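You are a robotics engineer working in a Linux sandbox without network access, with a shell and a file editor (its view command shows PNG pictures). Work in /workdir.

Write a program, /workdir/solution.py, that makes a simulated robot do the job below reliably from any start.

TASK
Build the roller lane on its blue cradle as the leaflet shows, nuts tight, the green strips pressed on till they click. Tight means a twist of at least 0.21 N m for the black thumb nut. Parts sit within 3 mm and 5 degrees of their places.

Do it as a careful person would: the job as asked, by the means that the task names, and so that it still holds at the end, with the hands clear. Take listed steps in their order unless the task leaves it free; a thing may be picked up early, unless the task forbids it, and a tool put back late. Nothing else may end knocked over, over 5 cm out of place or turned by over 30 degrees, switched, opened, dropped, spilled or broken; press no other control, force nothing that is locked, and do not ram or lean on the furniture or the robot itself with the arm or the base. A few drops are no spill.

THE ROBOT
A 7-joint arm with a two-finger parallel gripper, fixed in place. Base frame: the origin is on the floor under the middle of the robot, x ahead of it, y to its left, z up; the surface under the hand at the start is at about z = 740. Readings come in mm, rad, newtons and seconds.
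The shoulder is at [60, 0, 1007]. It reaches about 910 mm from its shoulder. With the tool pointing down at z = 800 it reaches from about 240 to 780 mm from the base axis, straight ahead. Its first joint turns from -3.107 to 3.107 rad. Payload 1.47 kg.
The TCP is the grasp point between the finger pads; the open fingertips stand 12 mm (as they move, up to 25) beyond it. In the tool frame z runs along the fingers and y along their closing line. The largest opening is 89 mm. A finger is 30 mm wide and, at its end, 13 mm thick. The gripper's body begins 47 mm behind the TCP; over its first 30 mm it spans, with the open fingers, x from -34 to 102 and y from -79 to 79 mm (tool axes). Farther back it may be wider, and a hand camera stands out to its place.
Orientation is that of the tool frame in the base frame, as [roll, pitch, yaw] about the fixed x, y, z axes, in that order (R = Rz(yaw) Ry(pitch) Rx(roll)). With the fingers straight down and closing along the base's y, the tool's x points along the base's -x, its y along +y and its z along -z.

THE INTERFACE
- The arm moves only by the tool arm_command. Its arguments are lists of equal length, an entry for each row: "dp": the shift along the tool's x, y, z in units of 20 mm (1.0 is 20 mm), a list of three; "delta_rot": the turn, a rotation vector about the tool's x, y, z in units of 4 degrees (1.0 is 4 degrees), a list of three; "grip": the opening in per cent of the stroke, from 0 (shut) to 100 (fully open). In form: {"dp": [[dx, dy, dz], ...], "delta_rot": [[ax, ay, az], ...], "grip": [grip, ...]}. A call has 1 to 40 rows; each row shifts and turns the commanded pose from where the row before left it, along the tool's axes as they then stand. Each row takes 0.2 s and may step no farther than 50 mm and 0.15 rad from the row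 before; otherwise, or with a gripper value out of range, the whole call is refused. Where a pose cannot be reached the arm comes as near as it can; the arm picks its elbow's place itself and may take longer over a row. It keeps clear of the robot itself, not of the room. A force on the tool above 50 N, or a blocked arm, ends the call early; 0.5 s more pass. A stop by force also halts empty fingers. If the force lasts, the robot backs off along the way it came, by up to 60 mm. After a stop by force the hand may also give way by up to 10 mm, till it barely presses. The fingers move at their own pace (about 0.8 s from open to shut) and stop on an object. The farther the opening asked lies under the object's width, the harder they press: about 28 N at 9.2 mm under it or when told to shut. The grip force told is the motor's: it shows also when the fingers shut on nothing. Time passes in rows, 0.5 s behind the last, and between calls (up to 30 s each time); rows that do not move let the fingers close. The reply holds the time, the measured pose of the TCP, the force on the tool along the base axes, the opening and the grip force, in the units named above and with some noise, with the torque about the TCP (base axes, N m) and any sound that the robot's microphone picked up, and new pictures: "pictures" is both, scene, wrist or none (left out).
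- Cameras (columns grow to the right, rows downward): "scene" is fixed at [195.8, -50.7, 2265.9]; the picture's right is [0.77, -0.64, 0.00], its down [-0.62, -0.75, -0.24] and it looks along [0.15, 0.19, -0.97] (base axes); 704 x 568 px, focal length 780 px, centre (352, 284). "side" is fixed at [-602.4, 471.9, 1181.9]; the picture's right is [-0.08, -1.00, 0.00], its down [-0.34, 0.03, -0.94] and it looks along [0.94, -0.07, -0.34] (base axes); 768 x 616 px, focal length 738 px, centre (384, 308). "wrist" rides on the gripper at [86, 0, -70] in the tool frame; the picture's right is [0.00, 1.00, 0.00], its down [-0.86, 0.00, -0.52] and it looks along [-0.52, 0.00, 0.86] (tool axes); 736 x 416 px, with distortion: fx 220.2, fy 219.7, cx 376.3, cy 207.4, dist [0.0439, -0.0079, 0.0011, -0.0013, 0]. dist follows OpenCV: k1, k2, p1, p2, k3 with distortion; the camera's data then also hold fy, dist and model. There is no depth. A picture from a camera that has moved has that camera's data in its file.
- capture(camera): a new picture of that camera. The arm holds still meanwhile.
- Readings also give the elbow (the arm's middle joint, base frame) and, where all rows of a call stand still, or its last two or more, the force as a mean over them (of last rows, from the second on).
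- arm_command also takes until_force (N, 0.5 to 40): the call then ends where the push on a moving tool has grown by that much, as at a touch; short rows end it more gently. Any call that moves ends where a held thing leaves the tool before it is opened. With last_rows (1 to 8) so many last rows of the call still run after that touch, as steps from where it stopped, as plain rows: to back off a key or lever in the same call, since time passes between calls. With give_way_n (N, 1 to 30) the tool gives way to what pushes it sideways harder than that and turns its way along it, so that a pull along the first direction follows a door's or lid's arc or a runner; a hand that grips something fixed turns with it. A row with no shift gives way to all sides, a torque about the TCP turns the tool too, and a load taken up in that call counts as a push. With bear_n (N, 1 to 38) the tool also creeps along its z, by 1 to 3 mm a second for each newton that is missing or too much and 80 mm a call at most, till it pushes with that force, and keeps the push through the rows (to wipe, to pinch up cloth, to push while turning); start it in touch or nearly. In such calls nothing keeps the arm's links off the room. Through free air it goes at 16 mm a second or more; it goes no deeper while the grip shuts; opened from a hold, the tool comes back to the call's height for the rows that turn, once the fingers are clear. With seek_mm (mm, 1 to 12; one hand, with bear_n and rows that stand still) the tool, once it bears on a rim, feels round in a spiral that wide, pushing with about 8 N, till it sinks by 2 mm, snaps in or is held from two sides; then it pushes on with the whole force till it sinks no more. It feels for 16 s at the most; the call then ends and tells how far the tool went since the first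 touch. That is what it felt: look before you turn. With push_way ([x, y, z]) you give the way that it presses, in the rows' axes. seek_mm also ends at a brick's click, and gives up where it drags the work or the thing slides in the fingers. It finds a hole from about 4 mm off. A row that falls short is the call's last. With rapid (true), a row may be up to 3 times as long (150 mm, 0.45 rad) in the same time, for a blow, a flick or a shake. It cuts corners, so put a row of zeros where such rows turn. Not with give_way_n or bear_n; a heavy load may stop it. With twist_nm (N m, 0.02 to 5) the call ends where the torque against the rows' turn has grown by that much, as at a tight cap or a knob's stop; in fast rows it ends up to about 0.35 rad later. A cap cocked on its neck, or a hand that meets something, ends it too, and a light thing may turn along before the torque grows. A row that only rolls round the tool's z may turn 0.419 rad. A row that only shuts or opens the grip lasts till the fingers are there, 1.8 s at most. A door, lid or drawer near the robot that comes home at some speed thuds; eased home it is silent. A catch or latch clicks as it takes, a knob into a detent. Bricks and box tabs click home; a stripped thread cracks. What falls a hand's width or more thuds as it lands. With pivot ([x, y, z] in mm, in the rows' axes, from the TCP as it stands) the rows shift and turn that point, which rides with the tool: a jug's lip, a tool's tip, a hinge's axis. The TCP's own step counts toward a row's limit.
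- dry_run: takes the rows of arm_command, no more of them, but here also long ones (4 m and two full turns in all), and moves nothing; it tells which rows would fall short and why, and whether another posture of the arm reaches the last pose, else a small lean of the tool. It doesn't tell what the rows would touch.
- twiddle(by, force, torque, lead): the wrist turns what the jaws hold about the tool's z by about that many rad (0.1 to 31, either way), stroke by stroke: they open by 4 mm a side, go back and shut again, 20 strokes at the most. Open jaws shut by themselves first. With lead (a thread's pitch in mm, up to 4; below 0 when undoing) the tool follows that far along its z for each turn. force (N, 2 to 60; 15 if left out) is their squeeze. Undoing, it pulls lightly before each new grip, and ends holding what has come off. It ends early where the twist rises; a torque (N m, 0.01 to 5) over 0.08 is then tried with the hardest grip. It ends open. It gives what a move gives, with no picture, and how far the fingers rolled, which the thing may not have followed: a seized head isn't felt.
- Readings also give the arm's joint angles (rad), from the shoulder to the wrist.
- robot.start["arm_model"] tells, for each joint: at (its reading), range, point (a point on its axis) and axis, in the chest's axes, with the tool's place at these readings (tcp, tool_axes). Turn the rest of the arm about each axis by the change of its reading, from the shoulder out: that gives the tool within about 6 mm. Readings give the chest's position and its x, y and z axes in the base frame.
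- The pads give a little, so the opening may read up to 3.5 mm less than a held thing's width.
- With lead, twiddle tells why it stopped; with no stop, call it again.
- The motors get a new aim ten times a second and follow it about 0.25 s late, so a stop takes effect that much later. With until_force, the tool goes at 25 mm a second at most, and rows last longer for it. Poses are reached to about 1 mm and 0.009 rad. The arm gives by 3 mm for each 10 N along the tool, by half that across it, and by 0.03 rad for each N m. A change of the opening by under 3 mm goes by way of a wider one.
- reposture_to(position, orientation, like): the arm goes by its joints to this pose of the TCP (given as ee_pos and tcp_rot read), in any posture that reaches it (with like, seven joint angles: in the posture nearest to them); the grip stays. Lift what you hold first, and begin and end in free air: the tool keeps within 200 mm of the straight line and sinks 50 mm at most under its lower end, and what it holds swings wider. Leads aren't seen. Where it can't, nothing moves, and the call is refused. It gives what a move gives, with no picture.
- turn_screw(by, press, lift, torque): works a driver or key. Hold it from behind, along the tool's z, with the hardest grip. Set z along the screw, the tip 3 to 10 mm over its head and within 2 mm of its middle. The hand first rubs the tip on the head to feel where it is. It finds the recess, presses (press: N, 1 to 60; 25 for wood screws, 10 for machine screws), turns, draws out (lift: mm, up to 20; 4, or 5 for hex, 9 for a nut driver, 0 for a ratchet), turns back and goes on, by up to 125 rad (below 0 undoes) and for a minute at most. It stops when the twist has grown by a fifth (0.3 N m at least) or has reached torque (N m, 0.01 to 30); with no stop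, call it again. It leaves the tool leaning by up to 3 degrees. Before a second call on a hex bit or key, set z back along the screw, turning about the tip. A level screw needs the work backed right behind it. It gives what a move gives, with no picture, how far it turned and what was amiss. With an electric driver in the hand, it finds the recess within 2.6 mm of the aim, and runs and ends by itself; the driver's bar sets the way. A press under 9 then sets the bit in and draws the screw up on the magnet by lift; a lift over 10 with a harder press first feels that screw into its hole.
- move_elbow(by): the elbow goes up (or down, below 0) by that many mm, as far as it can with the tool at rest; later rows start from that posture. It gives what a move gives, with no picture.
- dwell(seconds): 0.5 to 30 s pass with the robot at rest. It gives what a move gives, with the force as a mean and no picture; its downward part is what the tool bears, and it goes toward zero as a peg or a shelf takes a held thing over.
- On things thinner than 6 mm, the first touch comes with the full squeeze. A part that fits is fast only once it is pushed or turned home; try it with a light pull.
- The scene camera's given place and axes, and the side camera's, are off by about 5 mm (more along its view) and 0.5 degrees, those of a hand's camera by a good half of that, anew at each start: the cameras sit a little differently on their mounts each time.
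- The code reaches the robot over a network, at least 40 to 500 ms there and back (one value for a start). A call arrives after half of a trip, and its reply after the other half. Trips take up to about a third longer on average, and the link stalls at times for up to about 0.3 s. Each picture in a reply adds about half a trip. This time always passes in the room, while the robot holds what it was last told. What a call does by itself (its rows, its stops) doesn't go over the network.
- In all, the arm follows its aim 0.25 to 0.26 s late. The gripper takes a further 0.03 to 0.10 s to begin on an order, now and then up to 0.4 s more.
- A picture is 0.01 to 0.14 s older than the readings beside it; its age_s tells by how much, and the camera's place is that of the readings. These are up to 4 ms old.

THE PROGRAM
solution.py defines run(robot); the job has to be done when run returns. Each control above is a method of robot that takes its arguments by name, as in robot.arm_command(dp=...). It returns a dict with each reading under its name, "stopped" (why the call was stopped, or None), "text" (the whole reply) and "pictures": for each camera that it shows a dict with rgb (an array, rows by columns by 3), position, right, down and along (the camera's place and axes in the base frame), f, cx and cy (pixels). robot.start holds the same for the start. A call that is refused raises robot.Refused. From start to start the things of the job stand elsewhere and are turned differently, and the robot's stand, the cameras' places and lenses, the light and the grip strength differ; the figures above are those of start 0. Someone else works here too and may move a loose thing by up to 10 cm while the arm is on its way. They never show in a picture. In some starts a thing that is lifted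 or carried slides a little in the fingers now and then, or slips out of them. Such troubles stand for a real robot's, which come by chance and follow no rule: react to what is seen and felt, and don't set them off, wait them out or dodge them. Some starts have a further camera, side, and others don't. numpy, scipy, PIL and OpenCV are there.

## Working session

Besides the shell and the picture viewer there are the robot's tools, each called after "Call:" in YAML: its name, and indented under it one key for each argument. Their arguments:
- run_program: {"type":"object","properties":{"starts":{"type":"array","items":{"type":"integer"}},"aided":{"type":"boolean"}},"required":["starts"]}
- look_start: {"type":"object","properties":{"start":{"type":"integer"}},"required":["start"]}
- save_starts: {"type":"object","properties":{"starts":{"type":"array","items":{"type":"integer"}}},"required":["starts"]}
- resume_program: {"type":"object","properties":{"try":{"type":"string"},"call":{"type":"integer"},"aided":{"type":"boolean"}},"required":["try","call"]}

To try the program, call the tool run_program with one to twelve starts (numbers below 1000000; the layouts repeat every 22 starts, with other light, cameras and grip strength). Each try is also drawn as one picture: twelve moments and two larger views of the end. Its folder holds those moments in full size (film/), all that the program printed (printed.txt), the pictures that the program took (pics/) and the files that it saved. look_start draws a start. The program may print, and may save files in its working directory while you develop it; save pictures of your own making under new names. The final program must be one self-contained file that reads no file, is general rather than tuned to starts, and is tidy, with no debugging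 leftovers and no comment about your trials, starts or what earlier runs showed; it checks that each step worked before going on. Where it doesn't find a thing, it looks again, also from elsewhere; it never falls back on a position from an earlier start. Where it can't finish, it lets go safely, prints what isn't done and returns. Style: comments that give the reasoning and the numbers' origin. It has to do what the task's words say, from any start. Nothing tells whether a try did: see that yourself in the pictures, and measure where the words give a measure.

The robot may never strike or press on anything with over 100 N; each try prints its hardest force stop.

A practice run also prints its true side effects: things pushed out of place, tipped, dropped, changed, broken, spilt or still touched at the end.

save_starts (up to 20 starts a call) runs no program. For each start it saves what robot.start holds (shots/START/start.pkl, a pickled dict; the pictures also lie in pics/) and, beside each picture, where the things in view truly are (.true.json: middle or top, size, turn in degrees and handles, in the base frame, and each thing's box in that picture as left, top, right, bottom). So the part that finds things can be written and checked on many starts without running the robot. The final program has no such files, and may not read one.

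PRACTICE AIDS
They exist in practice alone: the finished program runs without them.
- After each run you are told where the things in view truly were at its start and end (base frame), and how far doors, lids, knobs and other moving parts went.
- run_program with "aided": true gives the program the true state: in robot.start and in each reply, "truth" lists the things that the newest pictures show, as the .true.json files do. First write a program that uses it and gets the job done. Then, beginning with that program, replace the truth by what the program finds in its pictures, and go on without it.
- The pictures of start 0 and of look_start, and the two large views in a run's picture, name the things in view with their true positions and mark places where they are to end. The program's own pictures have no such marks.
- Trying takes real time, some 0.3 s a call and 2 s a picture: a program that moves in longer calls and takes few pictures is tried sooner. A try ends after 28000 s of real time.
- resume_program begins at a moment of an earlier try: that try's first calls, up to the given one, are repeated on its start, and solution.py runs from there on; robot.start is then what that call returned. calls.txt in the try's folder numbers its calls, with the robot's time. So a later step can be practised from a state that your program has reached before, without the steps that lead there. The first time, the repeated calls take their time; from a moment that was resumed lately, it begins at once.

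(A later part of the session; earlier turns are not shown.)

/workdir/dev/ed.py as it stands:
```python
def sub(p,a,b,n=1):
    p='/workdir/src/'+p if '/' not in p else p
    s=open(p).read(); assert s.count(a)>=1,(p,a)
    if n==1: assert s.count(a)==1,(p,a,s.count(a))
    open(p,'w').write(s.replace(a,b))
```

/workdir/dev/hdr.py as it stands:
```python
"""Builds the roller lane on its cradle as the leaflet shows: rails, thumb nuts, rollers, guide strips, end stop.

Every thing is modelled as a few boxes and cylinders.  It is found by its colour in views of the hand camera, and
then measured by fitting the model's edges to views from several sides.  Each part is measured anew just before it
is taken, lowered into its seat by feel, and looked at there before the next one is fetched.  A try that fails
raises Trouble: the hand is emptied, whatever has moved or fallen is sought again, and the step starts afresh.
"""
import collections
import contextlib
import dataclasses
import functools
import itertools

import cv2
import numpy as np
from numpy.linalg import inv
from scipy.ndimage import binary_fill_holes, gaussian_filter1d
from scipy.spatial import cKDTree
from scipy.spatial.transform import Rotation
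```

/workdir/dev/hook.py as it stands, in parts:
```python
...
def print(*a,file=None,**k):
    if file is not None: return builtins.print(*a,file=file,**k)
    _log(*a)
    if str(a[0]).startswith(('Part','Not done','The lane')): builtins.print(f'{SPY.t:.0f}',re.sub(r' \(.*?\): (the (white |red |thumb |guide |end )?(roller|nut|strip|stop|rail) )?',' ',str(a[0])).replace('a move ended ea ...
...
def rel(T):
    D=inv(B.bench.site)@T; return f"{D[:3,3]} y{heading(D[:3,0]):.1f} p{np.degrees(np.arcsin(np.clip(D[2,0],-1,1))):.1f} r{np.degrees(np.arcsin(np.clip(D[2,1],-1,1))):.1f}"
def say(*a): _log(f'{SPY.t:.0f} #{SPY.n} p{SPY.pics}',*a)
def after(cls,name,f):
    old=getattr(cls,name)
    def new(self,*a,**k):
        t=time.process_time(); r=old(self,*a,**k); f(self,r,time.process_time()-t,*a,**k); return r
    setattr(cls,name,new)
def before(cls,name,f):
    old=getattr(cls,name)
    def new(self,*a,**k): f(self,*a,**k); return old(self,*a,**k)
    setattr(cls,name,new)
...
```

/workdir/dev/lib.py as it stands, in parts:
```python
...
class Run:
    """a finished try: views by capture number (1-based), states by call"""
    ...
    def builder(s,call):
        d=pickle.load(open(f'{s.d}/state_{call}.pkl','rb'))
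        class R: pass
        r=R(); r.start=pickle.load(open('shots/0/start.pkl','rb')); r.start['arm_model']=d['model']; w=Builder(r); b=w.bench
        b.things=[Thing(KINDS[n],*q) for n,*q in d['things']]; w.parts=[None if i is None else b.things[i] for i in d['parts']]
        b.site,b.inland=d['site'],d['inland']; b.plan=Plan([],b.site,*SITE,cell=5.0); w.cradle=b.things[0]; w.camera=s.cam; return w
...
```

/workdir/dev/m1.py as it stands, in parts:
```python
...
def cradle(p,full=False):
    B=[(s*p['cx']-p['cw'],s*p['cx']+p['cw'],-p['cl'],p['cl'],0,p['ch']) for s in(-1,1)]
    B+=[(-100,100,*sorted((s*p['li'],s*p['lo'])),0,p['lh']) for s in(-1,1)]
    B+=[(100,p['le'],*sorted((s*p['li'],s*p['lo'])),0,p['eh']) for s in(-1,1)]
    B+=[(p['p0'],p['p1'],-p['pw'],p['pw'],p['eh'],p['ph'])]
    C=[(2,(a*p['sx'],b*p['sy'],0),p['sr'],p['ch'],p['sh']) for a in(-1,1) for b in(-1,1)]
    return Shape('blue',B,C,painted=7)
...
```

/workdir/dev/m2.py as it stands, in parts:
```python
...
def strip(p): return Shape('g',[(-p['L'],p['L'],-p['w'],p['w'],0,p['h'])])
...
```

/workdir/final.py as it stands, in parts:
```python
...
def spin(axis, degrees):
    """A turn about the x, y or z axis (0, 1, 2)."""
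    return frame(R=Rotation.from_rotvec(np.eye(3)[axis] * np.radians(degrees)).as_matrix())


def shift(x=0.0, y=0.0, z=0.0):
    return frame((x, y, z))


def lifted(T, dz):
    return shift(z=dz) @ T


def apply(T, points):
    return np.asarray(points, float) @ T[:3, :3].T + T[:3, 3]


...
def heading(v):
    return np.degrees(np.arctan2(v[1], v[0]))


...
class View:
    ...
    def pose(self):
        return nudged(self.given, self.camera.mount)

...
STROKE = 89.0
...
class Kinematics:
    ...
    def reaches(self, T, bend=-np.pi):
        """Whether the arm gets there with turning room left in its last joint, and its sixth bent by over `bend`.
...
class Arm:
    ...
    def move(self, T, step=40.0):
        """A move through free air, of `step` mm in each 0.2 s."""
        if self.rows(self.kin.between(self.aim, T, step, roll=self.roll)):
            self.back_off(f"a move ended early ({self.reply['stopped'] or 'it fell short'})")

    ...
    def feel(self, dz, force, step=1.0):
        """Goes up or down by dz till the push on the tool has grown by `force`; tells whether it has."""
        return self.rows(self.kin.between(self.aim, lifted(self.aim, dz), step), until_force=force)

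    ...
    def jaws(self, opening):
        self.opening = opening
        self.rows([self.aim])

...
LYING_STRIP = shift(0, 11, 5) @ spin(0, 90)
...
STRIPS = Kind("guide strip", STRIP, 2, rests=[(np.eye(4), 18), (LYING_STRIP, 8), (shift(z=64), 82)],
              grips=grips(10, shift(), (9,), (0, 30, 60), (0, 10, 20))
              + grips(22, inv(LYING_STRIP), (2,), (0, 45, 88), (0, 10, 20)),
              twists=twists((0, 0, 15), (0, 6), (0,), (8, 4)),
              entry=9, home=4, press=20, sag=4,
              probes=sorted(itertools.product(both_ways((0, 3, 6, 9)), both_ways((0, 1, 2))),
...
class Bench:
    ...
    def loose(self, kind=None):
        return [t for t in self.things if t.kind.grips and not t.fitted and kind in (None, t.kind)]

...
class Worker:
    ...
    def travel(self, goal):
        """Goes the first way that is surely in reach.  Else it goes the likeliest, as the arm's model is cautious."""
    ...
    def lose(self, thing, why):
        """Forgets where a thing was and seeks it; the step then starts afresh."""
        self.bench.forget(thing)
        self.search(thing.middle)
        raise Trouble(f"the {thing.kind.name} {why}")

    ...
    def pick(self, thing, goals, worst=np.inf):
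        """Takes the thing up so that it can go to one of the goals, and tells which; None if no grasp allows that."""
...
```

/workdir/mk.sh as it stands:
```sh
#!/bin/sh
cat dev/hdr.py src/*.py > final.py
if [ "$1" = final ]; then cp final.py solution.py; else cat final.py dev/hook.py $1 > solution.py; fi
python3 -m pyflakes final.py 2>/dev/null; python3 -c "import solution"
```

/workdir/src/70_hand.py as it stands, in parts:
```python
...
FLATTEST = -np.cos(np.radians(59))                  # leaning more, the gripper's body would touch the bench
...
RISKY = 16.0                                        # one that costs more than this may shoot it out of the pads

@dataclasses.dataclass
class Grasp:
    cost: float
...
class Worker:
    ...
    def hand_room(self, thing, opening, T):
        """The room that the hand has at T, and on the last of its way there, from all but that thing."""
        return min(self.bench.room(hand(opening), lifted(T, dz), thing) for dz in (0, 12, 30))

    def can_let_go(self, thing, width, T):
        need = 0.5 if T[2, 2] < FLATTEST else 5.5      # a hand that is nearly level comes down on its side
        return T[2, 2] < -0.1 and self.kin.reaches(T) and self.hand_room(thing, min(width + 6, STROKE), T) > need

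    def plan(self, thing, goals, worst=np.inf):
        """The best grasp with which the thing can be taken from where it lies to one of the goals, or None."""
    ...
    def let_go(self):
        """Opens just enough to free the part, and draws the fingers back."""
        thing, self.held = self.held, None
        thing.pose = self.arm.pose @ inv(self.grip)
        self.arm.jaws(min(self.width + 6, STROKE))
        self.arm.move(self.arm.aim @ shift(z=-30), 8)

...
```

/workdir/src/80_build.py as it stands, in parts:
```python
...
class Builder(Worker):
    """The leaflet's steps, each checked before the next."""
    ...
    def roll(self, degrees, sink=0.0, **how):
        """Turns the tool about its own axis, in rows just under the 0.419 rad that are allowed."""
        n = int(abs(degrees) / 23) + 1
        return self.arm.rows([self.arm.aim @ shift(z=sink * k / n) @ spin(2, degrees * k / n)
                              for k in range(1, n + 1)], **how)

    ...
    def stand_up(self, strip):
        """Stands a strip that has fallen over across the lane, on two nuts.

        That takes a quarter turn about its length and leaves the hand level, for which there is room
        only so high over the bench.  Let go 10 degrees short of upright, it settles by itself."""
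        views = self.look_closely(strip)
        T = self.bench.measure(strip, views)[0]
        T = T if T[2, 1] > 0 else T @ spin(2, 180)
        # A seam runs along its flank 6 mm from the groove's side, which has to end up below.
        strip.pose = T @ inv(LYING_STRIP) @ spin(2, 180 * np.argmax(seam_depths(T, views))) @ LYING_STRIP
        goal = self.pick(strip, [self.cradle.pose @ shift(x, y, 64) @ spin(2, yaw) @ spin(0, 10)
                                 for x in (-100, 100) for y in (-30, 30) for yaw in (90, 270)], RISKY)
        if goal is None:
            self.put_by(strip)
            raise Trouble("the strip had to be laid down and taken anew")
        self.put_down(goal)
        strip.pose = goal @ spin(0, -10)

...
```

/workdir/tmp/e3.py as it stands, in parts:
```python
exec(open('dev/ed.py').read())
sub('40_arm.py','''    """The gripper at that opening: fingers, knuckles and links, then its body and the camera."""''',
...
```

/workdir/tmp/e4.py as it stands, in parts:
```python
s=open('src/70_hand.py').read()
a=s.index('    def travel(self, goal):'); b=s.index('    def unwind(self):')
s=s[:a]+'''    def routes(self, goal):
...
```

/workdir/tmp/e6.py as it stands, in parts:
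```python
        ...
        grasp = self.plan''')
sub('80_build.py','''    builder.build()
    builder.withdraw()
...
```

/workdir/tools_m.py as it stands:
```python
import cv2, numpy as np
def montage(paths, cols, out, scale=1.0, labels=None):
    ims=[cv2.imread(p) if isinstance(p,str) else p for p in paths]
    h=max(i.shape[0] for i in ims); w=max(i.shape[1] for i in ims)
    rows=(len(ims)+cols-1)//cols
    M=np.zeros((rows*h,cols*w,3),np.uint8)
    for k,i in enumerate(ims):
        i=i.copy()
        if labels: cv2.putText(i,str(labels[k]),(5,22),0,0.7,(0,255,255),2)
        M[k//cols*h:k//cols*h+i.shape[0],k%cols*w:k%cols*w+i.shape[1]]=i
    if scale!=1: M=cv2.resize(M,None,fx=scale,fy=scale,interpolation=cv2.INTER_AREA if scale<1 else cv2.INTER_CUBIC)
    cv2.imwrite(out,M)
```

```bash
cd /workdir; export OMP_NUM_THREADS=1 OPENBLAS_NUM_THREADS=1; cp -r src bak/src_n; cat > tmp/e1.py <<'EOF'
exec(open('dev/ed.py').read())
sub('70_hand.py', '''@dataclasses.dataclass
class Grasp:''', '''def release(width, T):
    """The opening that frees a part.  A level hand opens wider, or its lower finger would still bear the part."""
    return min(width + (6 if T[2, 2] < FLATTEST else 20), STROKE)


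@dataclasses.dataclass
class Grasp:''')
sub('70_hand.py', 'self.hand_room(thing, min(width + 6, STROKE), T) > need', 'self.hand_room(thing, release(width, T), T) > need')
sub('70_hand.py', 'self.arm.jaws(min(self.width + 6, STROKE))', 'self.arm.jaws(release(self.width, self.arm.aim))')
EOF
python3 tmp/e1.py; cat > tmp/s2.py <<'E'
exec(open('dev/lib.py').read())
seen=set()
for d in sorted(glob.glob('runs/03[234]_*'),reverse=True):
    n=int(d.split('start')[1])
    if n%22 in seen: continue
    R=Run(d[5:]); calls=sorted(int(f.split('_')[-1][:-4]) for f in glob.glob(d+'/state*'))
    c=[c for c in calls if pickle.load(open(f'{d}/state_{c}.pkl','rb'))['step']==15]
    if not c: continue
    seen.add(n%22); w=R.builder(c[0]); b=w.bench; s=b.loose(STRIPS)[0]; P=s.pose; out=[]
    for ys in ((-30,),(30,)):
      for a in (0,180):
        s.pose=P@spin(2,a)@LYING_STRIP
        goals=[w.cradle.pose@shift(x,y,64)@spin(2,yaw)@spin(0,10) for x in (-100,100) for y in ys for yaw in (90,270)]
        g=w.plan(s,goals,RISKY)
        out.append('None' if g is None else f"{g.cost:.1f}@{(inv(w.cradle.pose)@g.goal@g.grip)[:2,3].round().astype(int).tolist()}")
    print(n%22,round((inv(b.site)@w.cradle.pose)[1,1]),apply(inv(w.cradle.pose),w.kin.shoulder)[:2].round(),out,flush=True)
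E
time python3 tmp/s2.py
```

```text
10 1 [  85. -277.] ['5.9@[-120, -118]', '5.8@[-120, -118]', '5.8@[-120, 118]', '6.8@[-78, 122]']
4 1 [ 232. -327.] ['6.2@[-120, -118]', '6.2@[120, -118]', '7.7@[78, 122]', '7.7@[-78, 122]']
15 1 [ 116. -337.] ['7.4@[-120, -118]', '8.9@[-120, -118]', '7.3@[-120, 118]', '9.9@[-78, 122]']
14 1 [  91. -372.] ['7.7@[-120, -118]', '9.4@[120, -118]', '8.8@[-122, 114]', '10.5@[-78, 122]']
13 1 [ -19. -330.] ['8.5@[-122, -122]', '9.3@[-78, -122]', '7.5@[-120, 118]', '9.4@[-78, 122]']
12 1 [ -25. -445.] ['6.9@[-120, -118]', '6.9@[120, -118]', '8.5@[-78, 122]', '7.5@[-120, 118]']
11 1 [ -27. -397.] ['7.5@[-120, -118]', '8.1@[120, -118]', '7.3@[-120, 118]', '8.3@[-120, 118]']
9 1 [  71. -445.] ['6.1@[-120, -118]', '6.1@[120, -118]', '6.7@[-122, 114]', 'None']
8 1 [-121. -330.] ['6.3@[-120, -118]', '6.3@[120, -118]', '7.0@[-122, 114]', '6.8@[-120, 118]']
7 1 [  81. -378.] ['10.3@[78, -122]', '9.3@[120, -118]', '9.9@[78, 122]', '9.9@[-78, 122]']
6 1 [  24. -447.] ['7.8@[-120, -118]', '9.5@[120, -118]', 'None', 'None']
5 1 [ -71. -276.] ['8.0@[120, -118]', '10.4@[120, -118]', '8.0@[-120, 118]', '10.4@[-78, 122]']
3 1 [  -9. -394.] ['6.9@[-120, -118]', '6.9@[120, -118]', '7.8@[-122, 114]', '7.6@[-120, 118]']
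2 1 [  66. -447.] ['5.8@[-120, -118]', '5.8@[120, -118]', '6.8@[-122, 114]', 'None']
1 1 [  29. -378.] ['6.0@[-120, -118]', '6.0@[120, -118]', '5.9@[-120, 118]', '6.8@[-120, 118]']
0 1 [ -19. -396.] ['6.2@[-120, -118]', '6.2@[120, -118]', '7.6@[-78, 122]', '6.6@[-120, 118]']
21 1 [  28. -328.] ['6.3@[-120, -118]', '6.3@[120, -118]', '6.2@[-120, 118]', '6.5@[-120, 118]']
20 1 [ -26. -397.] ['7.5@[-120, -118]', '9.2@[120, -118]', '7.6@[-120, 118]', '9.7@[-120, 118]']
19 1 [  27. -498.] ['8.4@[-120, -118]', '10.0@[120, -118]', '10.1@[-78, 122]', '11.8@[78, 122]']
18 1 [  30. -379.] ['7.1@[-120, -118]', '7.8@[120, -118]', '7.0@[-120, 118]', '8.0@[-78, 122]']
17 1 [  19. -397.] ['10.2@[-120, -118]', 'None', 'None', 'None']
16 1 [ -64. -394.] ['6.0@[-120, -118]', '6.0@[120, -118]', '7.0@[-122, 114]', '6.8@[-120, 118]']
real	1m51.469s
user	1m49.228s
sys	0m0.257s
```

```bash
cd /workdir; export OMP_NUM_THREADS=1 OPENBLAS_NUM_THREADS=1; cat > tmp/s3.py <<'E'
exec(open('dev/lib.py').read())
seen=set()
for d in sorted(glob.glob('runs/03[234]_*'),reverse=True):
    n=int(d.split('start')[1])
    if n%22 in seen or n%22 not in (6,17,9,2): continue
    R=Run(d[5:]); calls=sorted(int(f.split('_')[-1][:-4]) for f in glob.glob(d+'/state*'))
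    c=[c for c in calls if pickle.load(open(f'{d}/state_{c}.pkl','rb'))['step']==15]
    if not c: continue
    seen.add(n%22); w=R.builder(c[0]); b=w.bench; s=b.loose(STRIPS)[0]; P=s.pose; C=w.cradle.pose
    print(n%22,[(t.kind.name,(inv(C)@t.pose)[:3,3].round().astype(int).tolist(),round(heading((inv(C)@t.pose)[:3,0]))) for t in b.things if not t.fitted or t.kind.name in('holder','tray','leaflet')])
    for y in (-30,30):
      for x in (-100,100):
        for yaw in (90,270):
          G=C@shift(x,y,64)@spin(2,yaw)@spin(0,10); out=[]
          for c_,g,wd in STRIPS.grips:
            T=G@g
            if wd==22 and abs(abs((inv(C)@T)[1,3])-118)<6 and abs(c_-5.5)<1.1 and T[2,2]<-0.1:
                out.append((round(c_,1),bool(w.kin.reaches(T)),[round(float(w.hand_room(s,22+k,T)),1) for k in (6,14,20)]))
          print('   ',y,x,yaw,[o for o in out if o[1]] or 'no reach')
E
time python3 tmp/s3.py
```

```text
9 [('leaflet', [124, 320, 7], -4), ('guide strip', [415, 60, 0], 82), ('end stop', [273, 161, 8], 103), ('holder', [273, 161, 8], 103), ('tray', [-296, 65, 1], 0)]
    -30 -100 90 [(5.5, True, [6.0, 6.0, 6.0]), (6.5, True, [6.0, 6.0, 6.0]), (6.5, True, [6.0, 6.0, 6.0])]
    -30 -100 270 [(5.5, True, [-11.6, -11.6, -11.6]), (6.5, True, [6.0, 6.0, 6.0]), (6.5, True, [-13.1, -13.1, -13.1])]
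    -30 100 90 [(5.5, True, [-11.6, -11.6, -11.6]), (6.5, True, [6.0, 6.0, 6.0]), (6.5, True, [-12.9, -12.9, -12.9])]
    -30 100 270 [(5.5, True, [6.0, 6.0, 6.0]), (6.5, True, [6.0, 6.0, 6.0]), (6.5, True, [6.0, 6.0, 6.0])]
    30 -100 90 [(6.5, True, [6.0, 6.0, 6.0])]
    30 -100 270 [(5.5, True, [-10.5, -10.5, -10.5]), (6.5, True, [-11.6, -11.6, -11.6]), (6.5, True, [6.0, 6.0, 6.0])]
    30 100 90 [(5.5, True, [-11.6, -11.6, -11.6]), (6.5, True, [-12.7, -12.7, -12.7]), (6.5, True, [6.0, 6.0, 6.0])]
    30 100 270 [(5.5, True, [-23.8, -23.8, -23.8]), (6.5, True, [-6.8, -6.8, -6.8]), (6.5, True, [-25.0, -25.0, -25.0])]
6 [('leaflet', [14, 321, 7], 1), ('guide strip', [400, 80, -1], 92), ('end stop', [251, 51, 8], 84), ('holder', [251, 51, 8], 84), ('tray', [-286, 23, 1], -2)]
    -30 -100 90 [(5.5, True, [6.0, 6.0, 6.0]), (6.5, True, [6.0, 6.0, 6.0]), (6.5, True, [6.0, 6.0, 6.0])]
    -30 -100 270 [(5.5, True, [-11.1, -11.1, -11.1]), (6.5, True, [6.0, 6.0, 6.0]), (6.5, True, [-12.4, -12.4, -12.4])]
    -30 100 90 [(5.5, True, [-11.3, -11.3, -11.3]), (6.5, True, [6.0, 6.0, 6.0]), (6.5, True, [-12.6, -12.6, -12.6])]
    -30 100 270 [(5.5, True, [6.0, 6.0, 6.0]), (6.5, True, [6.0, 6.0, 6.0]), (6.5, True, [3.9, 3.9, 3.9])]
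    30 -100 90 [(5.5, True, [5.4, 5.4, 5.4]), (6.5, True, [4.9, 4.9, 4.9])]
    30 -100 270 [(5.5, True, [-11.4, -11.4, -11.4]), (6.5, True, [-12.4, -12.4, -12.4]), (6.5, True, [6.0, 6.0, 6.0])]
    30 100 90 [(5.5, True, [-11.6, -11.6, -11.6]), (6.5, True, [-12.9, -12.9, -12.9]), (6.5, True, [6.0, 6.0, 6.0])]
    30 100 270 [(5.5, True, [-13.0, -13.0, -13.0]), (6.5, True, [-28.8, -28.8, -28.8])]
2 [('leaflet', [116, 334, 7], 2), ('guide strip', [513, 65, -1], 79), ('end stop', [284, 201, 8], 86), ('holder', [284, 201, 8], 86), ('tray', [-294, 70, 1], 0)]
    -30 -100 90 [(5.5, True, [6.0, 6.0, 6.0]), (6.5, True, [6.0, 6.0, 6.0]), (6.5, True, [6.0, 6.0, 6.0])]
    -30 -100 270 [(5.5, True, [-11.1, -11.1, -11.1]), (6.5, True, [6.0, 6.0, 6.0]), (6.5, True, [-12.4, -12.4, -12.4])]
    -30 100 90 [(5.5, True, [-11.2, -11.2, -11.2]), (6.5, True, [6.0, 6.0, 6.0]), (6.5, True, [-12.4, -12.4, -12.4])]
    -30 100 270 [(5.5, True, [6.0, 6.0, 6.0]), (6.5, True, [6.0, 6.0, 6.0]), (6.5, True, [6.0, 6.0, 6.0])]
    30 -100 90 [(6.5, True, [6.0, 6.0, 6.0])]
    30 -100 270 [(5.5, True, [-11.5, -11.5, -11.5]), (6.5, True, [-12.7, -12.7, -12.7]), (6.5, True, [6.0, 6.0, 6.0])]
    30 100 90 [(5.5, True, [-11.4, -11.4, -11.4]), (6.5, True, [-12.4, -12.4, -12.4]), (6.5, True, [6.0, 6.0, 6.0])]
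    30 100 270 [(5.5, True, [3.6, 3.6, 3.6]), (6.5, True, [5.3, 5.3, 5.3]), (6.5, True, [-24.0, -24.0, -24.0])]
17 [('leaflet', [-71, 308, 7], -9), ('guide strip', [481, 118, -2], 86), ('end stop', [243, 126, 9], 89), ('holder', [243, 126, 9], 89), ('tray', [-294, 69, 0], -1)]
    -30 -100 90 [(5.5, True, [6.0, 6.0, 6.0]), (6.5, True, [6.0, 6.0, 6.0]), (6.5, True, [6.0, 6.0, 6.0])]
    -30 -100 270 [(5.5, True, [-11.1, -11.1, -11.1]), (6.5, True, [6.0, 6.0, 6.0]), (6.5, True, [-12.5, -12.5, -12.5])]
    -30 100 90 [(5.5, True, [-11.2, -11.2, -11.2]), (6.5, True, [6.0, 6.0, 6.0]), (6.5, True, [-12.5, -12.5, -12.5])]
    -30 100 270 [(5.5, True, [6.0, 6.0, 6.0]), (6.5, True, [6.0, 6.0, 6.0]), (6.5, True, [6.0, 6.0, 6.0])]
    30 -100 90 [(5.5, True, [6.0, 6.0, 6.0]), (6.5, True, [6.0, 6.0, 6.0]), (6.5, True, [6.0, 6.0, 6.0])]
    30 -100 270 [(5.5, True, [-11.3, -11.3, -11.3]), (6.5, True, [-12.5, -12.5, -12.5]), (6.5, True, [6.0, 6.0, 6.0])]
    30 100 90 [(5.5, True, [-11.8, -11.8, -11.8]), (6.5, True, [-13.3, -13.3, -13.3]), (6.5, True, [6.0, 6.0, 6.0])]
    30 100 270 [(5.5, True, [-31.7, -31.7, -31.7]), (6.5, True, [-31.8, -31.8, -31.8]), (6.5, True, [-31.7, -31.7, -31.7])]
real	0m6.581s
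user	0m5.796s
sys	0m0.128s
```

```bash
cd /workdir; export OMP_NUM_THREADS=1 OPENBLAS_NUM_THREADS=1; cat > tmp/e1.py <<'EOF'
exec(open('dev/ed.py').read())
sub('80_build.py', '''        goal = self.pick(strip, [self.cradle.pose @ shift(x, y, 64) @ spin(2, yaw) @ spin(0, 10)
                                 for x in (-100, 100) for y in (-30, 30) for yaw in (90, 270)], RISKY)
''', '''        # The fingers have room only beside the lane, so it is held by one end and stood 30 mm to that side.
        # Away from the bench's edge is better: should it tumble off there, it does not reach the floor.
        inland = np.sign(self.bench.site[:3, 1] @ self.cradle.pose[:3, 1])
        for side in (inland, -inland):
            goals = [self.cradle.pose @ shift(x, 30 * side, 64) @ spin(2, yaw) @ spin(0, 10)
                     for x in (-100, 100) for yaw in (90, 270)]
            if self.plan(strip, goals, RISKY):
                break
        goal = self.pick(strip, goals, RISKY)
''')
EOF
python3 tmp/e1.py; cat > dev/tipper.py <<'E'


# ---- practice only: tips the strips over on the bench, to exercise stand_up
TIP=dict(n=collections.Counter(),home={})
def _home(s,t,g,*a):
    if t.kind is STRIPS: TIP['home'].setdefault(s.parts.index(None),t.pose.copy())
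before(Worker,'pick',_home)
_insert=Builder.insert
def insert(self,seat):
    step=self.parts.index(None); thing=self.held
    if thing.kind is STRIPS and TIP['n'][step]<(1 if step==14 else 3) and TIP['home'][step][2,2]>0.9:
        TIP['n'][step]+=1; k=sum(TIP['n'].values()); H=TIP['home'][step]
        H=min((H,H@spin(2,180)),key=lambda T:abs(self.kin.roll(T@self.grip)))
        side=(1 if k%2 else -1)*(1 if H[:3,1]@TIP['home'][step][:3,1]>0 else -1)
        for G in (lifted(H,14)@spin(0,42*side),lifted(H,14)@spin(0,-42*side)):
            if self.kin.reaches(G@self.grip) and self.hand_room(thing,30,G@self.grip)>2:
                self.travel(lifted(G,10)@self.grip); self.arm.feel(-10,4,2); self.held=None; self.arm.jaws(34); self.arm.move(self.arm.aim@shift(z=-40),10)
                say('#### TIPPED',rel(G)); builtins.print(f'{SPY.t:.0f} TIP',flush=True)
                thing.pose=H; self.lose(thing,'tipped')
    return _insert(self,seat)
Builder.insert=insert
def _su(s,r,dt,strip):
    say('#### STOOD',rel(strip.pose),'tool',rel(s.arm.pose)); builtins.print(f'{SPY.t:.0f} STOOD',rel(strip.pose)[:18],flush=True)
after(Builder,'stand_up',_su)
TRIES=20
E
./mk.sh dev/tipper.py; awk 'length>120{print FILENAME": "FNR}' src/*.py
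```

```text
(no output)
```

Call:
run_program:
  starts: [304,298,293,292,295,318]
  aided: true

```text
start 304: the program ran to its end; ended at 2037 s after 1035 calls; force stops 0; side effects: none; picture: runs/037_start304/film.png
truly, at the start (base frame, mm): blue lane cradle middle [440.0, -7.0, 757.0], turned -90.0 degrees; slotted rail middle [595.0, 44.0, 757.0], turned -89.0 degrees; slotted rail middle [701.0, 3.0, 757.0], turned -87.0 degrees; white roller middle [413.0, 210.0, 751.0], turned 178.0 degrees; white roller middle [700.0, 321.0, 751.0], turned 154.0 degrees; white roller middle [577.0, 256.0, 762.0], turned 0.0 degrees; white roller middle [577.0, 348.0, 762.0], turned 0.0 degrees; red brake roller middle [433.0, 348.0, 762.0], turned 0.0 degrees; white roller middle [407.0, 465.0, 751.0], turned -146.0 degrees; white roller middle [563.0, 453.0, 751.0], turned 19.0 degrees; red brake roller middle [577.0, 302.0, 762.0], turned 0.0 degrees; yellow end stop middle [523.0, -252.0, 782.0], turned -61.0 degrees; green guide strip middle [500.0, -325.0, 751.0], turned 0.0 degrees; green guide strip middle [603.0, -394.0, 751.0], turned 177.0 degrees; black thumb nut middle [621.0, -226.0, 762.0], turned -82.0 degrees; black thumb nut middle [616.0, -172.0, 762.0], turned 114.0 degrees
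truly, at the end (base frame, mm): blue lane cradle middle [439.0, -8.0, 757.0], turned -90.0 degrees; slotted rail middle [511.0, 29.0, 773.0], turned -90.0 degrees; slotted rail middle [367.0, 30.0, 773.0], turned 90.0 degrees; white roller middle [438.0, 89.0, 777.0], turned 179.0 degrees; white roller middle [439.0, 49.0, 777.0], turned 180.0 degrees; white roller middle [438.0, 169.0, 777.0], turned 0.0 degrees; white roller middle [438.0, 129.0, 777.0], turned 0.0 degrees; red brake roller middle [439.0, -111.0, 777.0], turned -1.0 degrees; white roller middle [440.0, -30.0, 777.0], turned 179.0 degrees; white roller middle [439.0, -71.0, 777.0], turned 0.0 degrees; red brake roller middle [438.0, 9.0, 777.0], turned -1.0 degrees; yellow end stop middle [440.0, -149.0, 781.0], turned -90.0 degrees; green guide strip middle [389.0, 30.0, 795.0], turned -90.0 degrees; green guide strip middle [489.0, 29.0, 795.0], turned -90.0 degrees; black thumb nut middle [360.0, -71.0, 781.0], turned -100.0 degrees; black thumb nut middle [518.0, -71.0, 781.0], turned 66.0 degrees
334 Part 3 was not under the hand.
876 Part 6 row 2: the held thing left the tool; the commanded po
1715 Part 16 was not under the hand.
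1769 TIP
1793 Part 16 tipped.
1847 TIP
1871 Part 16 tipped.
2037 The lane is built.

start 298: the program ran to its end; ended at 1594 s after 890 calls; force stops 0; side effects: none; picture: runs/037_start298/film.png
truly, at the start (base frame, mm): blue lane cradle middle [422.0, 271.0, 757.0], turned -45.0 degrees; slotted rail middle [489.0, 399.0, 757.0], turned -44.0 degrees; slotted rail middle [564.0, 467.0, 757.0], turned 140.0 degrees; white roller middle [199.0, 484.0, 762.0], turned 45.0 degrees; white roller middle [47.0, 531.0, 751.0], turned -142.0 degrees; white roller middle [217.0, 694.0, 751.0], turned -145.0 degrees; white roller middle [300.0, 583.0, 760.0], turned -46.0 degrees; red brake roller middle [166.0, 517.0, 762.0], turned 45.0 degrees; white roller middle [258.0, 426.0, 758.0], turned -60.0 degrees; white roller middle [360.0, 698.0, 751.0], turned -18.0 degrees; red brake roller middle [112.0, 610.0, 756.0], turned -38.0 degrees; yellow end stop middle [733.0, 241.0, 782.0], turned -25.0 degrees; green guide strip middle [776.0, -32.0, 751.0], turned -129.0 degrees; green guide strip middle [695.0, 38.0, 751.0], turned 46.0 degrees; black thumb nut middle [638.0, 246.0, 762.0], turned 51.0 degrees; black thumb nut middle [567.0, 61.0, 762.0], turned 81.0 degrees
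truly, at the end (base frame, mm): blue lane cradle middle [419.0, 268.0, 757.0], turned -46.0 degrees; slotted rail middle [445.0, 345.0, 773.0], turned -46.0 degrees; slotted rail middle [342.0, 245.0, 773.0], turned 134.0 degrees; white roller middle [296.0, 395.0, 777.0], turned 44.0 degrees; white roller middle [379.0, 310.0, 777.0], turned -136.0 degrees; white roller middle [462.0, 222.0, 777.0], turned -136.0 degrees; white roller middle [324.0, 367.0, 777.0], turned -136.0 degrees; red brake roller middle [407.0, 281.0, 777.0], turned 44.0 degrees; white roller middle [350.0, 337.0, 777.0], turned -136.0 degrees; white roller middle [434.0, 251.0, 777.0], turned 44.0 degrees; red brake roller middle [492.0, 196.0, 777.0], turned -136.0 degrees; yellow end stop middle [518.0, 167.0, 781.0], turned -45.0 degrees; green guide strip middle [357.0, 260.0, 795.0], turned 134.0 degrees; green guide strip middle [429.0, 330.0, 795.0], turned -46.0 degrees; black thumb nut middle [520.0, 278.0, 781.0], turned 32.0 degrees; black thumb nut middle [407.0, 168.0, 781.0], turned 34.0 degrees
950 Part 8 was not under the hand.
1306 Part 13 had to be laid down and taken anew.
1594 The lane is built.

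start 293: the program ran to its end; ended at 1819 s after 1069 calls; force stops 0; side effects: none; picture: runs/037_start293/film.png
truly, at the start (base frame, mm): blue lane cradle middle [440.0, 43.0, 757.0], turned -90.0 degrees; slotted rail middle [582.0, 76.0, 757.0], turned -89.0 degrees; slotted rail middle [663.0, 127.0, 757.0], turned -85.0 degrees; white roller middle [402.0, 329.0, 762.0], turned 0.0 degrees; white roller middle [401.0, 421.0, 762.0], turned 0.0 degrees; white roller middle [680.0, 428.0, 751.0], turned 80.0 degrees; white roller middle [545.0, 376.0, 762.0], turned 0.0 degrees; red brake roller middle [401.0, 375.0, 762.0], turned 0.0 degrees; white roller middle [455.0, 506.0, 751.0], turned 12.0 degrees; white roller middle [550.0, 485.0, 756.0], turned 99.0 degrees; red brake roller middle [546.0, 330.0, 762.0], turned 0.0 degrees; yellow end stop middle [574.0, -187.0, 782.0], turned -57.0 degrees; green guide strip middle [531.0, -257.0, 751.0], turned -1.0 degrees; green guide strip middle [535.0, -372.0, 751.0], turned -29.0 degrees; black thumb nut middle [682.0, -186.0, 762.0], turned 84.0 degrees; black thumb nut middle [379.0, -198.0, 762.0], turned 22.0 degrees
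truly, at the end (base frame, mm): blue lane cradle middle [439.0, 43.0, 757.0], turned -90.0 degrees; slotted rail middle [511.0, 81.0, 773.0], turned -90.0 degrees; slotted rail middle [367.0, 79.0, 773.0], turned 90.0 degrees; white roller middle [439.0, 220.0, 777.0], turned 0.0 degrees; white roller middle [438.0, 140.0, 777.0], turned 0.0 degrees; white roller middle [439.0, -20.0, 777.0], turned 0.0 degrees; white roller middle [439.0, 180.0, 777.0], turned 0.0 degrees; red brake roller middle [440.0, -60.0, 777.0], turned 1.0 degrees; white roller middle [440.0, 20.0, 777.0], turned 0.0 degrees; white roller middle [440.0, 100.0, 777.0], turned 1.0 degrees; red brake roller middle [439.0, 60.0, 777.0], turned 0.0 degrees; yellow end stop middle [440.0, -98.0, 781.0], turned -90.0 degrees; green guide strip middle [389.0, 79.0, 795.0], turned 90.0 degrees; green guide strip middle [489.0, 81.0, 795.0], turned 90.0 degrees; black thumb nut middle [517.0, 180.0, 781.0], turned 95.0 degrees; black thumb nut middle [359.0, 180.0, 781.0], turned 34.0 degrees
1076 Part 14 row 2: the held thing left the tool; the commanded p
1154 Part 14 row 8: the held thing left the tool; the commanded p
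1313 TIP
1334 Part 15 tipped.
1443 TIP
1462 Part 16 tipped.
1517 TIP
1539 Part 16 tipped.
1609 STOOD [-103.2   27.7   6
1648 TIP
1669 Part 16 tipped.
1819 The lane is built.

start 292: the program ran to its end; ended at 1501 s after 856 calls; force stops 0; side effects: none; picture: runs/037_start292/film.png
truly, at the start (base frame, mm): blue lane cradle middle [387.0, 306.0, 757.0], turned -45.0 degrees; slotted rail middle [461.0, 442.0, 757.0], turned -42.0 degrees; slotted rail middle [426.0, 610.0, 757.0], turned 136.0 degrees; white roller middle [100.0, 394.0, 751.0], turned 132.0 degrees; white roller middle [75.0, 552.0, 762.0], turned 43.0 degrees; white roller middle [275.0, 549.0, 762.0], turned 43.0 degrees; white roller middle [212.0, 616.0, 762.0], turned 43.0 degrees; red brake roller middle [107.0, 518.0, 762.0], turned 43.0 degrees; white roller middle [48.0, 622.0, 751.0], turned 6.0 degrees; white roller middle [154.0, 774.0, 751.0], turned 3.0 degrees; red brake roller middle [244.0, 582.0, 762.0], turned 43.0 degrees; yellow end stop middle [573.0, 190.0, 782.0], turned -51.0 degrees; green guide strip middle [659.0, 137.0, 751.0], turned 49.0 degrees; green guide strip middle [698.0, 106.0, 751.0], turned 47.0 degrees; black thumb nut middle [661.0, 314.0, 762.0], turned 71.0 degrees; black thumb nut middle [764.0, -2.0, 762.0], turned -56.0 degrees
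truly, at the end (base frame, mm): blue lane cradle middle [386.0, 305.0, 757.0], turned -45.0 degrees; slotted rail middle [411.0, 382.0, 773.0], turned -45.0 degrees; slotted rail middle [309.0, 281.0, 773.0], turned 135.0 degrees; white roller middle [402.0, 289.0, 777.0], turned 45.0 degrees; white roller middle [317.0, 374.0, 777.0], turned 45.0 degrees; white roller middle [261.0, 431.0, 777.0], turned 45.0 degrees; white roller middle [289.0, 402.0, 777.0], turned 45.0 degrees; red brake roller middle [458.0, 232.0, 777.0], turned 45.0 degrees; white roller middle [346.0, 345.0, 777.0], turned 45.0 degrees; white roller middle [430.0, 261.0, 777.0], turned 45.0 degrees; red brake roller middle [374.0, 318.0, 777.0], turned 45.0 degrees; yellow end stop middle [485.0, 205.0, 781.0], turned -45.0 degrees; green guide strip middle [395.0, 367.0, 795.0], turned 135.0 degrees; green guide strip middle [324.0, 296.0, 795.0], turned 135.0 degrees; black thumb nut middle [486.0, 316.0, 781.0], turned 53.0 degrees; black thumb nut middle [345.0, 458.0, 781.0], turned -28.0 degrees
680 Part 6 was not under the hand.
1217 Part 13 had to be laid down and taken anew.
1500 The lane is built.

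start 295: the program ran to its end; ended at 1967 s after 1156 calls; force stops 0; side effects: none; picture: runs/037_start295/film.png
truly, at the start (base frame, mm): blue lane cradle middle [352.0, 341.0, 757.0], turned -45.0 degrees; slotted rail middle [426.0, 483.0, 757.0], turned -48.0 degrees; slotted rail middle [491.0, 544.0, 757.0], turned -52.0 degrees; white roller middle [128.0, 555.0, 762.0], turned 45.0 degrees; white roller middle [124.0, 799.0, 751.0], turned -100.0 degrees; white roller middle [234.0, 526.0, 751.0], turned 45.0 degrees; white roller middle [279.0, 740.0, 751.0], turned 148.0 degrees; red brake roller middle [96.0, 588.0, 762.0], turned 45.0 degrees; white roller middle [75.0, 475.0, 751.0], turned -47.0 degrees; white roller middle [70.0, 767.0, 751.0], turned 136.0 degrees; red brake roller middle [230.0, 657.0, 762.0], turned 45.0 degrees; yellow end stop middle [633.0, 285.0, 782.0], turned -32.0 degrees; green guide strip middle [619.0, 169.0, 751.0], turned 47.0 degrees; green guide strip middle [661.0, 115.0, 751.0], turned 37.0 degrees; black thumb nut middle [697.0, 339.0, 762.0], turned 25.0 degrees; black thumb nut middle [484.0, 110.0, 762.0], turned -113.0 degrees
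truly, at the end (base frame, mm): blue lane cradle middle [351.0, 340.0, 757.0], turned -45.0 degrees; slotted rail middle [377.0, 417.0, 773.0], turned -45.0 degrees; slotted rail middle [274.0, 316.0, 773.0], turned 135.0 degrees; white roller middle [226.0, 465.0, 777.0], turned 45.0 degrees; white roller middle [369.0, 324.0, 777.0], turned -135.0 degrees; white roller middle [284.0, 410.0, 777.0], turned 45.0 degrees; white roller middle [396.0, 296.0, 777.0], turned 45.0 degrees; red brake roller middle [425.0, 268.0, 777.0], turned 45.0 degrees; white roller middle [255.0, 437.0, 777.0], turned -135.0 degrees; white roller middle [313.0, 381.0, 777.0], turned 45.0 degrees; red brake roller middle [340.0, 352.0, 777.0], turned 45.0 degrees; yellow end stop middle [450.0, 240.0, 781.0], turned -45.0 degrees; green guide strip middle [361.0, 401.0, 795.0], turned 135.0 degrees; green guide strip middle [290.0, 331.0, 795.0], turned 135.0 degrees; black thumb nut middle [311.0, 493.0, 781.0], turned 34.0 degrees; black thumb nut middle [339.0, 240.0, 781.0], turned -132.0 degrees
222 Part 2 was not where it had been.
292 Part 2 was not under the hand.
1277 Part 13 had to be laid down and taken anew.
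1546 TIP
1567 Part 16 tipped.
1613 TIP
1637 Part 16 tipped.
1718 Part 16 had to be laid down and taken anew.
1793 STOOD [-91.4  23.9  64.4
1838 TIP
1858 Part 16 tipped.
1967 The lane is built.

start 318: the program ran to its end; ended at 1884 s after 1109 calls; force stops 0; side effects: none; picture: runs/037_start318/film.png
truly, at the start (base frame, mm): blue lane cradle middle [340.0, 43.0, 757.0], turned -90.0 degrees; slotted rail middle [494.0, 89.0, 757.0], turned -91.0 degrees; slotted rail middle [569.0, 80.0, 757.0], turned -90.0 degrees; white roller middle [333.0, 352.0, 762.0], turned 0.0 degrees; white roller middle [457.0, 405.0, 760.0], turned -100.0 degrees; white roller middle [477.0, 306.0, 762.0], turned 0.0 degrees; white roller middle [241.0, 287.0, 751.0], turned -76.0 degrees; red brake roller middle [333.0, 398.0, 762.0], turned 0.0 degrees; white roller middle [324.0, 537.0, 751.0], turned 146.0 degrees; white roller middle [467.0, 542.0, 751.0], turned 123.0 degrees; red brake roller middle [396.0, 243.0, 751.0], turned -158.0 degrees; yellow end stop middle [521.0, -144.0, 782.0], turned -114.0 degrees; green guide strip middle [409.0, -452.0, 751.0], turned -15.0 degrees; green guide strip middle [574.0, -265.0, 751.0], turned -178.0 degrees; black thumb nut middle [252.0, -233.0, 762.0], turned 162.0 degrees; black thumb nut middle [367.0, -331.0, 762.0], turned 39.0 degrees
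truly, at the end (base frame, mm): blue lane cradle middle [337.0, 45.0, 757.0], turned -90.0 degrees; slotted rail middle [409.0, 82.0, 773.0], turned -90.0 degrees; slotted rail middle [266.0, 82.0, 773.0], turned 90.0 degrees; white roller middle [337.0, 222.0, 777.0], turned 0.0 degrees; white roller middle [337.0, -18.0, 777.0], turned -180.0 degrees; white roller middle [339.0, 182.0, 777.0], turned 1.0 degrees; white roller middle [336.0, 102.0, 777.0], turned 180.0 degrees; red brake roller middle [338.0, -59.0, 777.0], turned 0.0 degrees; white roller middle [339.0, 142.0, 777.0], turned 0.0 degrees; white roller middle [336.0, 22.0, 777.0], turned 0.0 degrees; red brake roller middle [338.0, 62.0, 777.0], turned 180.0 degrees; yellow end stop middle [336.0, -97.0, 781.0], turned -90.0 degrees; green guide strip middle [287.0, 82.0, 795.0], turned 90.0 degrees; green guide strip middle [388.0, 82.0, 795.0], turned -90.0 degrees; black thumb nut middle [258.0, -18.0, 781.0], turned -157.0 degrees; black thumb nut middle [417.0, 181.0, 781.0], turned 81.0 degrees
1365 TIP
1386 Part 15 tipped.
1502 TIP
1522 Part 16 tipped.
1573 TIP
1596 Part 16 tipped.
1668 STOOD [-104.6   26.8   6
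1708 TIP
1730 Part 16 tipped.
1884 The lane is built.
```

```bash
cd /workdir; for n in 293 295 318; do echo == $n; grep -B7 -A12 '#### STOOD' runs/037_start$n/log.txt | grep -v -E 'slide|follow 3' | cut -c1-190; done; grep -A4 TIPPED runs/037_start318/log.txt | grep -E 'TIPPED|guide strip \[' | cut -c1-150
```

```text
== 293
1576 #926 p214   plan guide strip [83.6 24.4 11. ] dir [0.17, -0.98, -0.0] 38 cost 9.7 roll -25 1.1s
1584 #930 p215   follow 1 guide strip [333.7  90.2   5.8] y88.8 p-0.1 r86.9 m0.99 moved 0.6  err[ 0.9 -0.1 -0.2] yaw -0.3 tilt 90 
1584 #930 p215   measure 4 guide strip [333.7  90.2   5.7] y88.8 p-0.0 r86.7 m0.98 moved 0.5  err[ 1.  -0.2 -0.2] yaw -0.2 tilt 90 
1590 #934 p215   feel False [333.4  90.3  24.5] y88.9 p0.0 r86.7 F [-0.4, -0.3, -0.8] M [0.01, -0.04, 0.02]
1590 #934 p215 PUT DOWN [-103.2   27.7   63.4] y90.3 p0.1 r9.8
1600 #938 p215   feel False [-103.4   28.2   86.5] y90.4 p0.2 r9.6 F [-0.5, -0.1, -0.4] M [0.05, -0.04, 0.0]
1606 #944 p216   feel True [-102.6   26.9   66.6] y90.4 p-0.1 r9.4 F [0.2, 0.2, -0.1] M [0.01, 0.04, 0.05]
1609 #946 p216 #### STOOD [-103.2   27.7   63.4] y90.3 p0.1 r-0.2 tool [-155.   104.7   86.2] y100.2 p1.7 r80.1
1609 #946 p216 PICK guide strip [-103.2   27.7   63.4] y90.3 p0.1 r-0.2
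1620 #955 p219   measure 3 guide strip [-102.7   27.8   64.1] y90.3 p-0.0 r-0.1 m0.69 moved 0.9  err[ 2.  -0.5 -2. ] yaw 0.2 tilt 1 
1624 #958 p220   follow 1 guide strip [-102.3   31.6   64.1] y90.1 p-0.0 r-0.1 m0.97 moved 3.8  err[ 5.8 -0.9 -2. ] yaw 0.0 tilt 1 
1624 #958 p220   measure 4 guide strip [-102.4   27.8   64.2] y90.1 p0.1 r0.0 m0.82 moved 0.3  err[ 2.  -0.8 -1.8] yaw 0.1 tilt 1 
1631 #962 p220   feel False [-102.5   28.1   84.9] y90.3 p-0.2 r0.3 F [-0.9, -0.5, 0.0] M [-0.03, 0.02, 0.01]
1643 #966 p220   feel False [334.2  90.9  23.7] y89.2 p-0.1 r38.8 F [0.6, 0.0, -0.5] M [0.02, -0.01, 0.0]
1645 #967 p220   feel False [334.9  90.8  13.7] y89.2 p-0.1 r38.8 F [0.1, -0.4, -0.7] M [-0.02, 0.07, 0.02]
1648 #969 p220 #### TIPPED [335.5  90.5  14.1] y89.3 p-0.0 r38.8
1648 #969 p220 SEARCH [ 531.5 -258.   750.8]
1657 #977 p223 discover 3 False 0s missing {'guide strip': 1}
== 295
1762 #1027 p236   plan guide strip [-92.4  24.4  11. ] dir [0.17, -0.98, -0.0] 38 cost 6.7 roll 23 0.9s
1769 #1031 p237   follow 1 guide strip [391.   13.9   5.9] y-149.9 p-0.2 r89.8 m0.94 moved 0.9  err[ 0.5  1.  -1.4] yaw 0.3 tilt 90 
1769 #1031 p237   measure 4 guide strip [390.7  13.6   5.4] y-150.0 p0.1 r89.9 m0.93 moved 0.4  err[ 0.9  0.4 -1.5] yaw 0.3 tilt 90 
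1776 #1035 p237   feel False [390.3  14.6  25.1] y-150.0 p0.4 r89.6 F [-0.4, -0.6, -0.7] M [-0.01, -0.09, -0.02]
1776 #1035 p237 PUT DOWN [-91.4  23.9  64.4] y-90.7 p0.0 r10.1
1786 #1039 p237   feel False [-90.6  24.2  87.8] y-90.7 p-0.1 r10.2 F [0.6, -0.1, -0.3] M [0.0, -0.04, 0.01]
1790 #1042 p238   feel True [-92.1  24.9  66.7] y-90.8 p0.2 r9.8 F [-0.3, 0.3, 0.2] M [-0.02, 0.06, 0.0]
1793 #1044 p238 #### STOOD [-91.4  23.9  64.4] y-90.7 p0.0 r0.1 tool [-38.4 121.4  86.1] y99.2 p-1.5 r-80.1
1793 #1044 p238 PICK guide strip [-91.4  23.9  64.4] y-90.7 p0.0 r0.1
1802 #1050 p240 UNWIND [-0.644, -0.382, 1.787, 1.929, 0.405, 1.159, -0.14]
1809 #1055 p241   measure 3 guide strip [-91.5  24.1  66.7] y-89.4 p-1.2 r-0.7 m0.79 moved 2.2  err[1.2 0.7 0.8] yaw -0.1 tilt 1 
1812 #1058 p242   follow 1 guide strip [-91.2  23.8  66.7] y-89.3 p-1.2 r-0.7 m0.80 moved 0.4  err[1.5 0.9 0.8] yaw -0.1 tilt 1 
1812 #1058 p242   measure 4 guide strip [-91.4  25.3  66.9] y-89.4 p-1.0 r-1.0 m0.78 moved 1.2  err[-0.1  0.8  1. ] yaw -0.1 tilt 1 
1821 #1063 p242   feel False [-91.6  26.3  87. ] y-89.4 p-1.0 r-1.1 F [-0.5, 1.0, -0.3] M [-0.01, 0.0, 0.01]
1833 #1067 p242   feel False [424.   50.9  26.8] y-98.1 p0.0 r45.2 F [0.0, 0.7, -1.0] M [-0.02, 0.01, 0.0]
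1835 #1068 p242   feel False [423.4  50.8  17. ] y-98.1 p0.0 r45.2 F [1.2, -0.2, -0.7] M [0.03, 0.02, 0.01]
1838 #1070 p242 #### TIPPED [424.3  50.2  14.7] y-98.2 p0.1 r45.0
1838 #1070 p242 SEARCH [661.2 113.9 751.8]
== 318
1628 #955 p198   plan guide strip [-92.4  24.4  11. ] dir [0.17, -0.98, -0.0] 38 cost 6.8 roll -31 1.1s
1637 #959 p199   follow 1 guide strip [523.2  67.4   4.6] y-105.4 p0.1 r89.9 m0.93 moved 0.7  err[2.5 0.5 0.8] yaw -0.3 tilt 90 
1637 #959 p199   measure 4 guide strip [523.7  68.7   6.3] y-105.5 p0.2 r84.6 m0.94 moved 2.0  err[1.2 1.1 0.5] yaw -0.4 tilt 90 
1647 #966 p199   feel False [523.4  69.1  25.4] y-105.5 p0.1 r84.5 F [-0.2, 0.7, -0.3] M [-0.01, -0.05, -0.01]
1647 #966 p199 PUT DOWN [-104.6   26.8   64.3] y-90.3 p0.1 r10.0
1658 #970 p199   feel False [-104.2   27.6   89.8] y-90.4 p0.2 r10.0 F [0.3, 0.1, -1.2] M [-0.01, -0.06, 0.01]
1665 #976 p200   feel True [-104.7   27.3   66. ] y-90.3 p0.6 r9.8 F [-0.3, 0.0, 1.4] M [-0.02, 0.02, -0.03]
1668 #978 p200 #### STOOD [-104.6   26.8   64.3] y-90.3 p0.1 r-0.0 tool [-51.2 124.   86.3] y99.5 p-1.9 r-79.9
1668 #978 p200 PICK guide strip [-104.6   26.8   64.3] y-90.3 p0.1 r-0.0
1679 #987 p203   measure 3 guide strip [-107.    28.1   66.4] y-89.1 p-1.1 r1.3 m0.67 moved 3.4  err[-0.3 -1.3  0.4] yaw -0.0 tilt 1 
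1682 #990 p204   follow 1 guide strip [-106.9   27.9   66.5] y-89.1 p-1.1 r1.3 m0.91 moved 0.2  err[-0.1 -1.2  0.4] yaw -0.0 tilt 1 
1682 #990 p204   measure 4 guide strip [-107.    28.1   66.5] y-89.1 p-1.1 r1.1 m0.78 moved 0.0  err[-0.3 -1.3  0.4] yaw -0.0 tilt 1 
1690 #995 p204   feel False [-106.1   27.3   86.5] y-88.9 p-1.0 r0.9 F [-0.8, 0.6, -0.5] M [-0.02, 0.0, 0.04]
1704 #999 p204   feel False [528.2  68.2  23.1] y-105.5 p-0.1 r41.8 F [-0.3, 0.3, -0.4] M [0.03, 0.03, 0.0]
1706 #1000 p204   feel False [528.3  68.3  14.3] y-105.5 p-0.1 r41.8 F [0.4, 0.3, 0.4] M [-0.03, 0.03, -0.03]
1708 #1002 p204 #### TIPPED [528.8  67.2  13.4] y-105.4 p-0.0 r42.0
1708 #1002 p204 SEARCH [ 408.6 -450.7  751.3]
1719 #1010 p207 discover 3 False 0s missing {'guide strip': 1}
1719 #1010 p207   guesses guide strip [(np.float64(0.9), '[529.7  66.1  -0.4] y74.7 p0.0 r0.1'), (np.float64(0.03), '[593.5 198.2  58.5] y74.7 p-0.4 r16.2')]
1730 #1016 p210   guesses guide strip [(np.float64(0.85), '[529.7  66.3  -0.5] y74.7 p-0.0 r0.1'), (np.float64(0.03), '[588.9 186.8  57.7] y74.7 p-0.2 r17.5')]
1365 #785 p144 #### TIPPED [343.7 232.7  13.9] y92.1 p-0.0 r37.9
1374 #793 p147   guesses guide strip [(np.float64(0.86), '[342.8 233.8  -0.2] y92.2 p-0.0 r0.1'), (np.float64(0.11), '[544.9 215.3  56.1] y74.5 p-0.2 
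1386 #799 p150   guesses guide strip [(np.float64(0.81), '[342.8 233.7  -0.1] y92.2 p0.0 r0.1'), (np.float64(0.12), '[545.1 268.3  65.3] y73.7 p-1.3 r
1502 #876 p171 #### TIPPED [528.8  67.2  13.4] y74.6 p0.0 r-42.0
1510 #884 p174   guesses guide strip [(np.float64(0.89), '[529.2  66.   -0.5] y74.5 p-0.1 r0.1'), (np.float64(0.03), '[590.8 182.   61.7] y74.7 p-0.7 
1522 #890 p177   guesses guide strip [(np.float64(0.79), '[524.8  49.6  -0.6] y74.5 p-0.1 r0.1'), (np.float64(0.03), '[589.3 190.1  57.1] y74.4 p-0.2 
1573 #921 p184 #### TIPPED [528.8  67.2  13.4] y74.6 p0.0 r42.0
1584 #929 p186   guesses guide strip [(np.float64(0.95), '[502.6  73.5   4.7] y74.6 p-0.2 r84.4'), (np.float64(0.06), '[536.9  20.1  60.9] y74.4 p0.1 
1596 #935 p189   guesses guide strip [(np.float64(0.89), '[502.2  74.    4.7] y74.6 p-0.1 r89.9'), (np.float64(0.03), '[564.8 142.2  58.4] y74.8 p-0.7
1708 #1002 p204 #### TIPPED [528.8  67.2  13.4] y-105.4 p-0.0 r42.0
1719 #1010 p207   guesses guide strip [(np.float64(0.9), '[529.7  66.1  -0.4] y74.7 p0.0 r0.1'), (np.float64(0.03), '[593.5 198.2  58.5] y74.7 p-0.4 r
1730 #1016 p210   guesses guide strip [(np.float64(0.85), '[529.7  66.3  -0.5] y74.7 p-0.0 r0.1'), (np.float64(0.03), '[588.9 186.8  57.7] y74.7 p-0.2
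```

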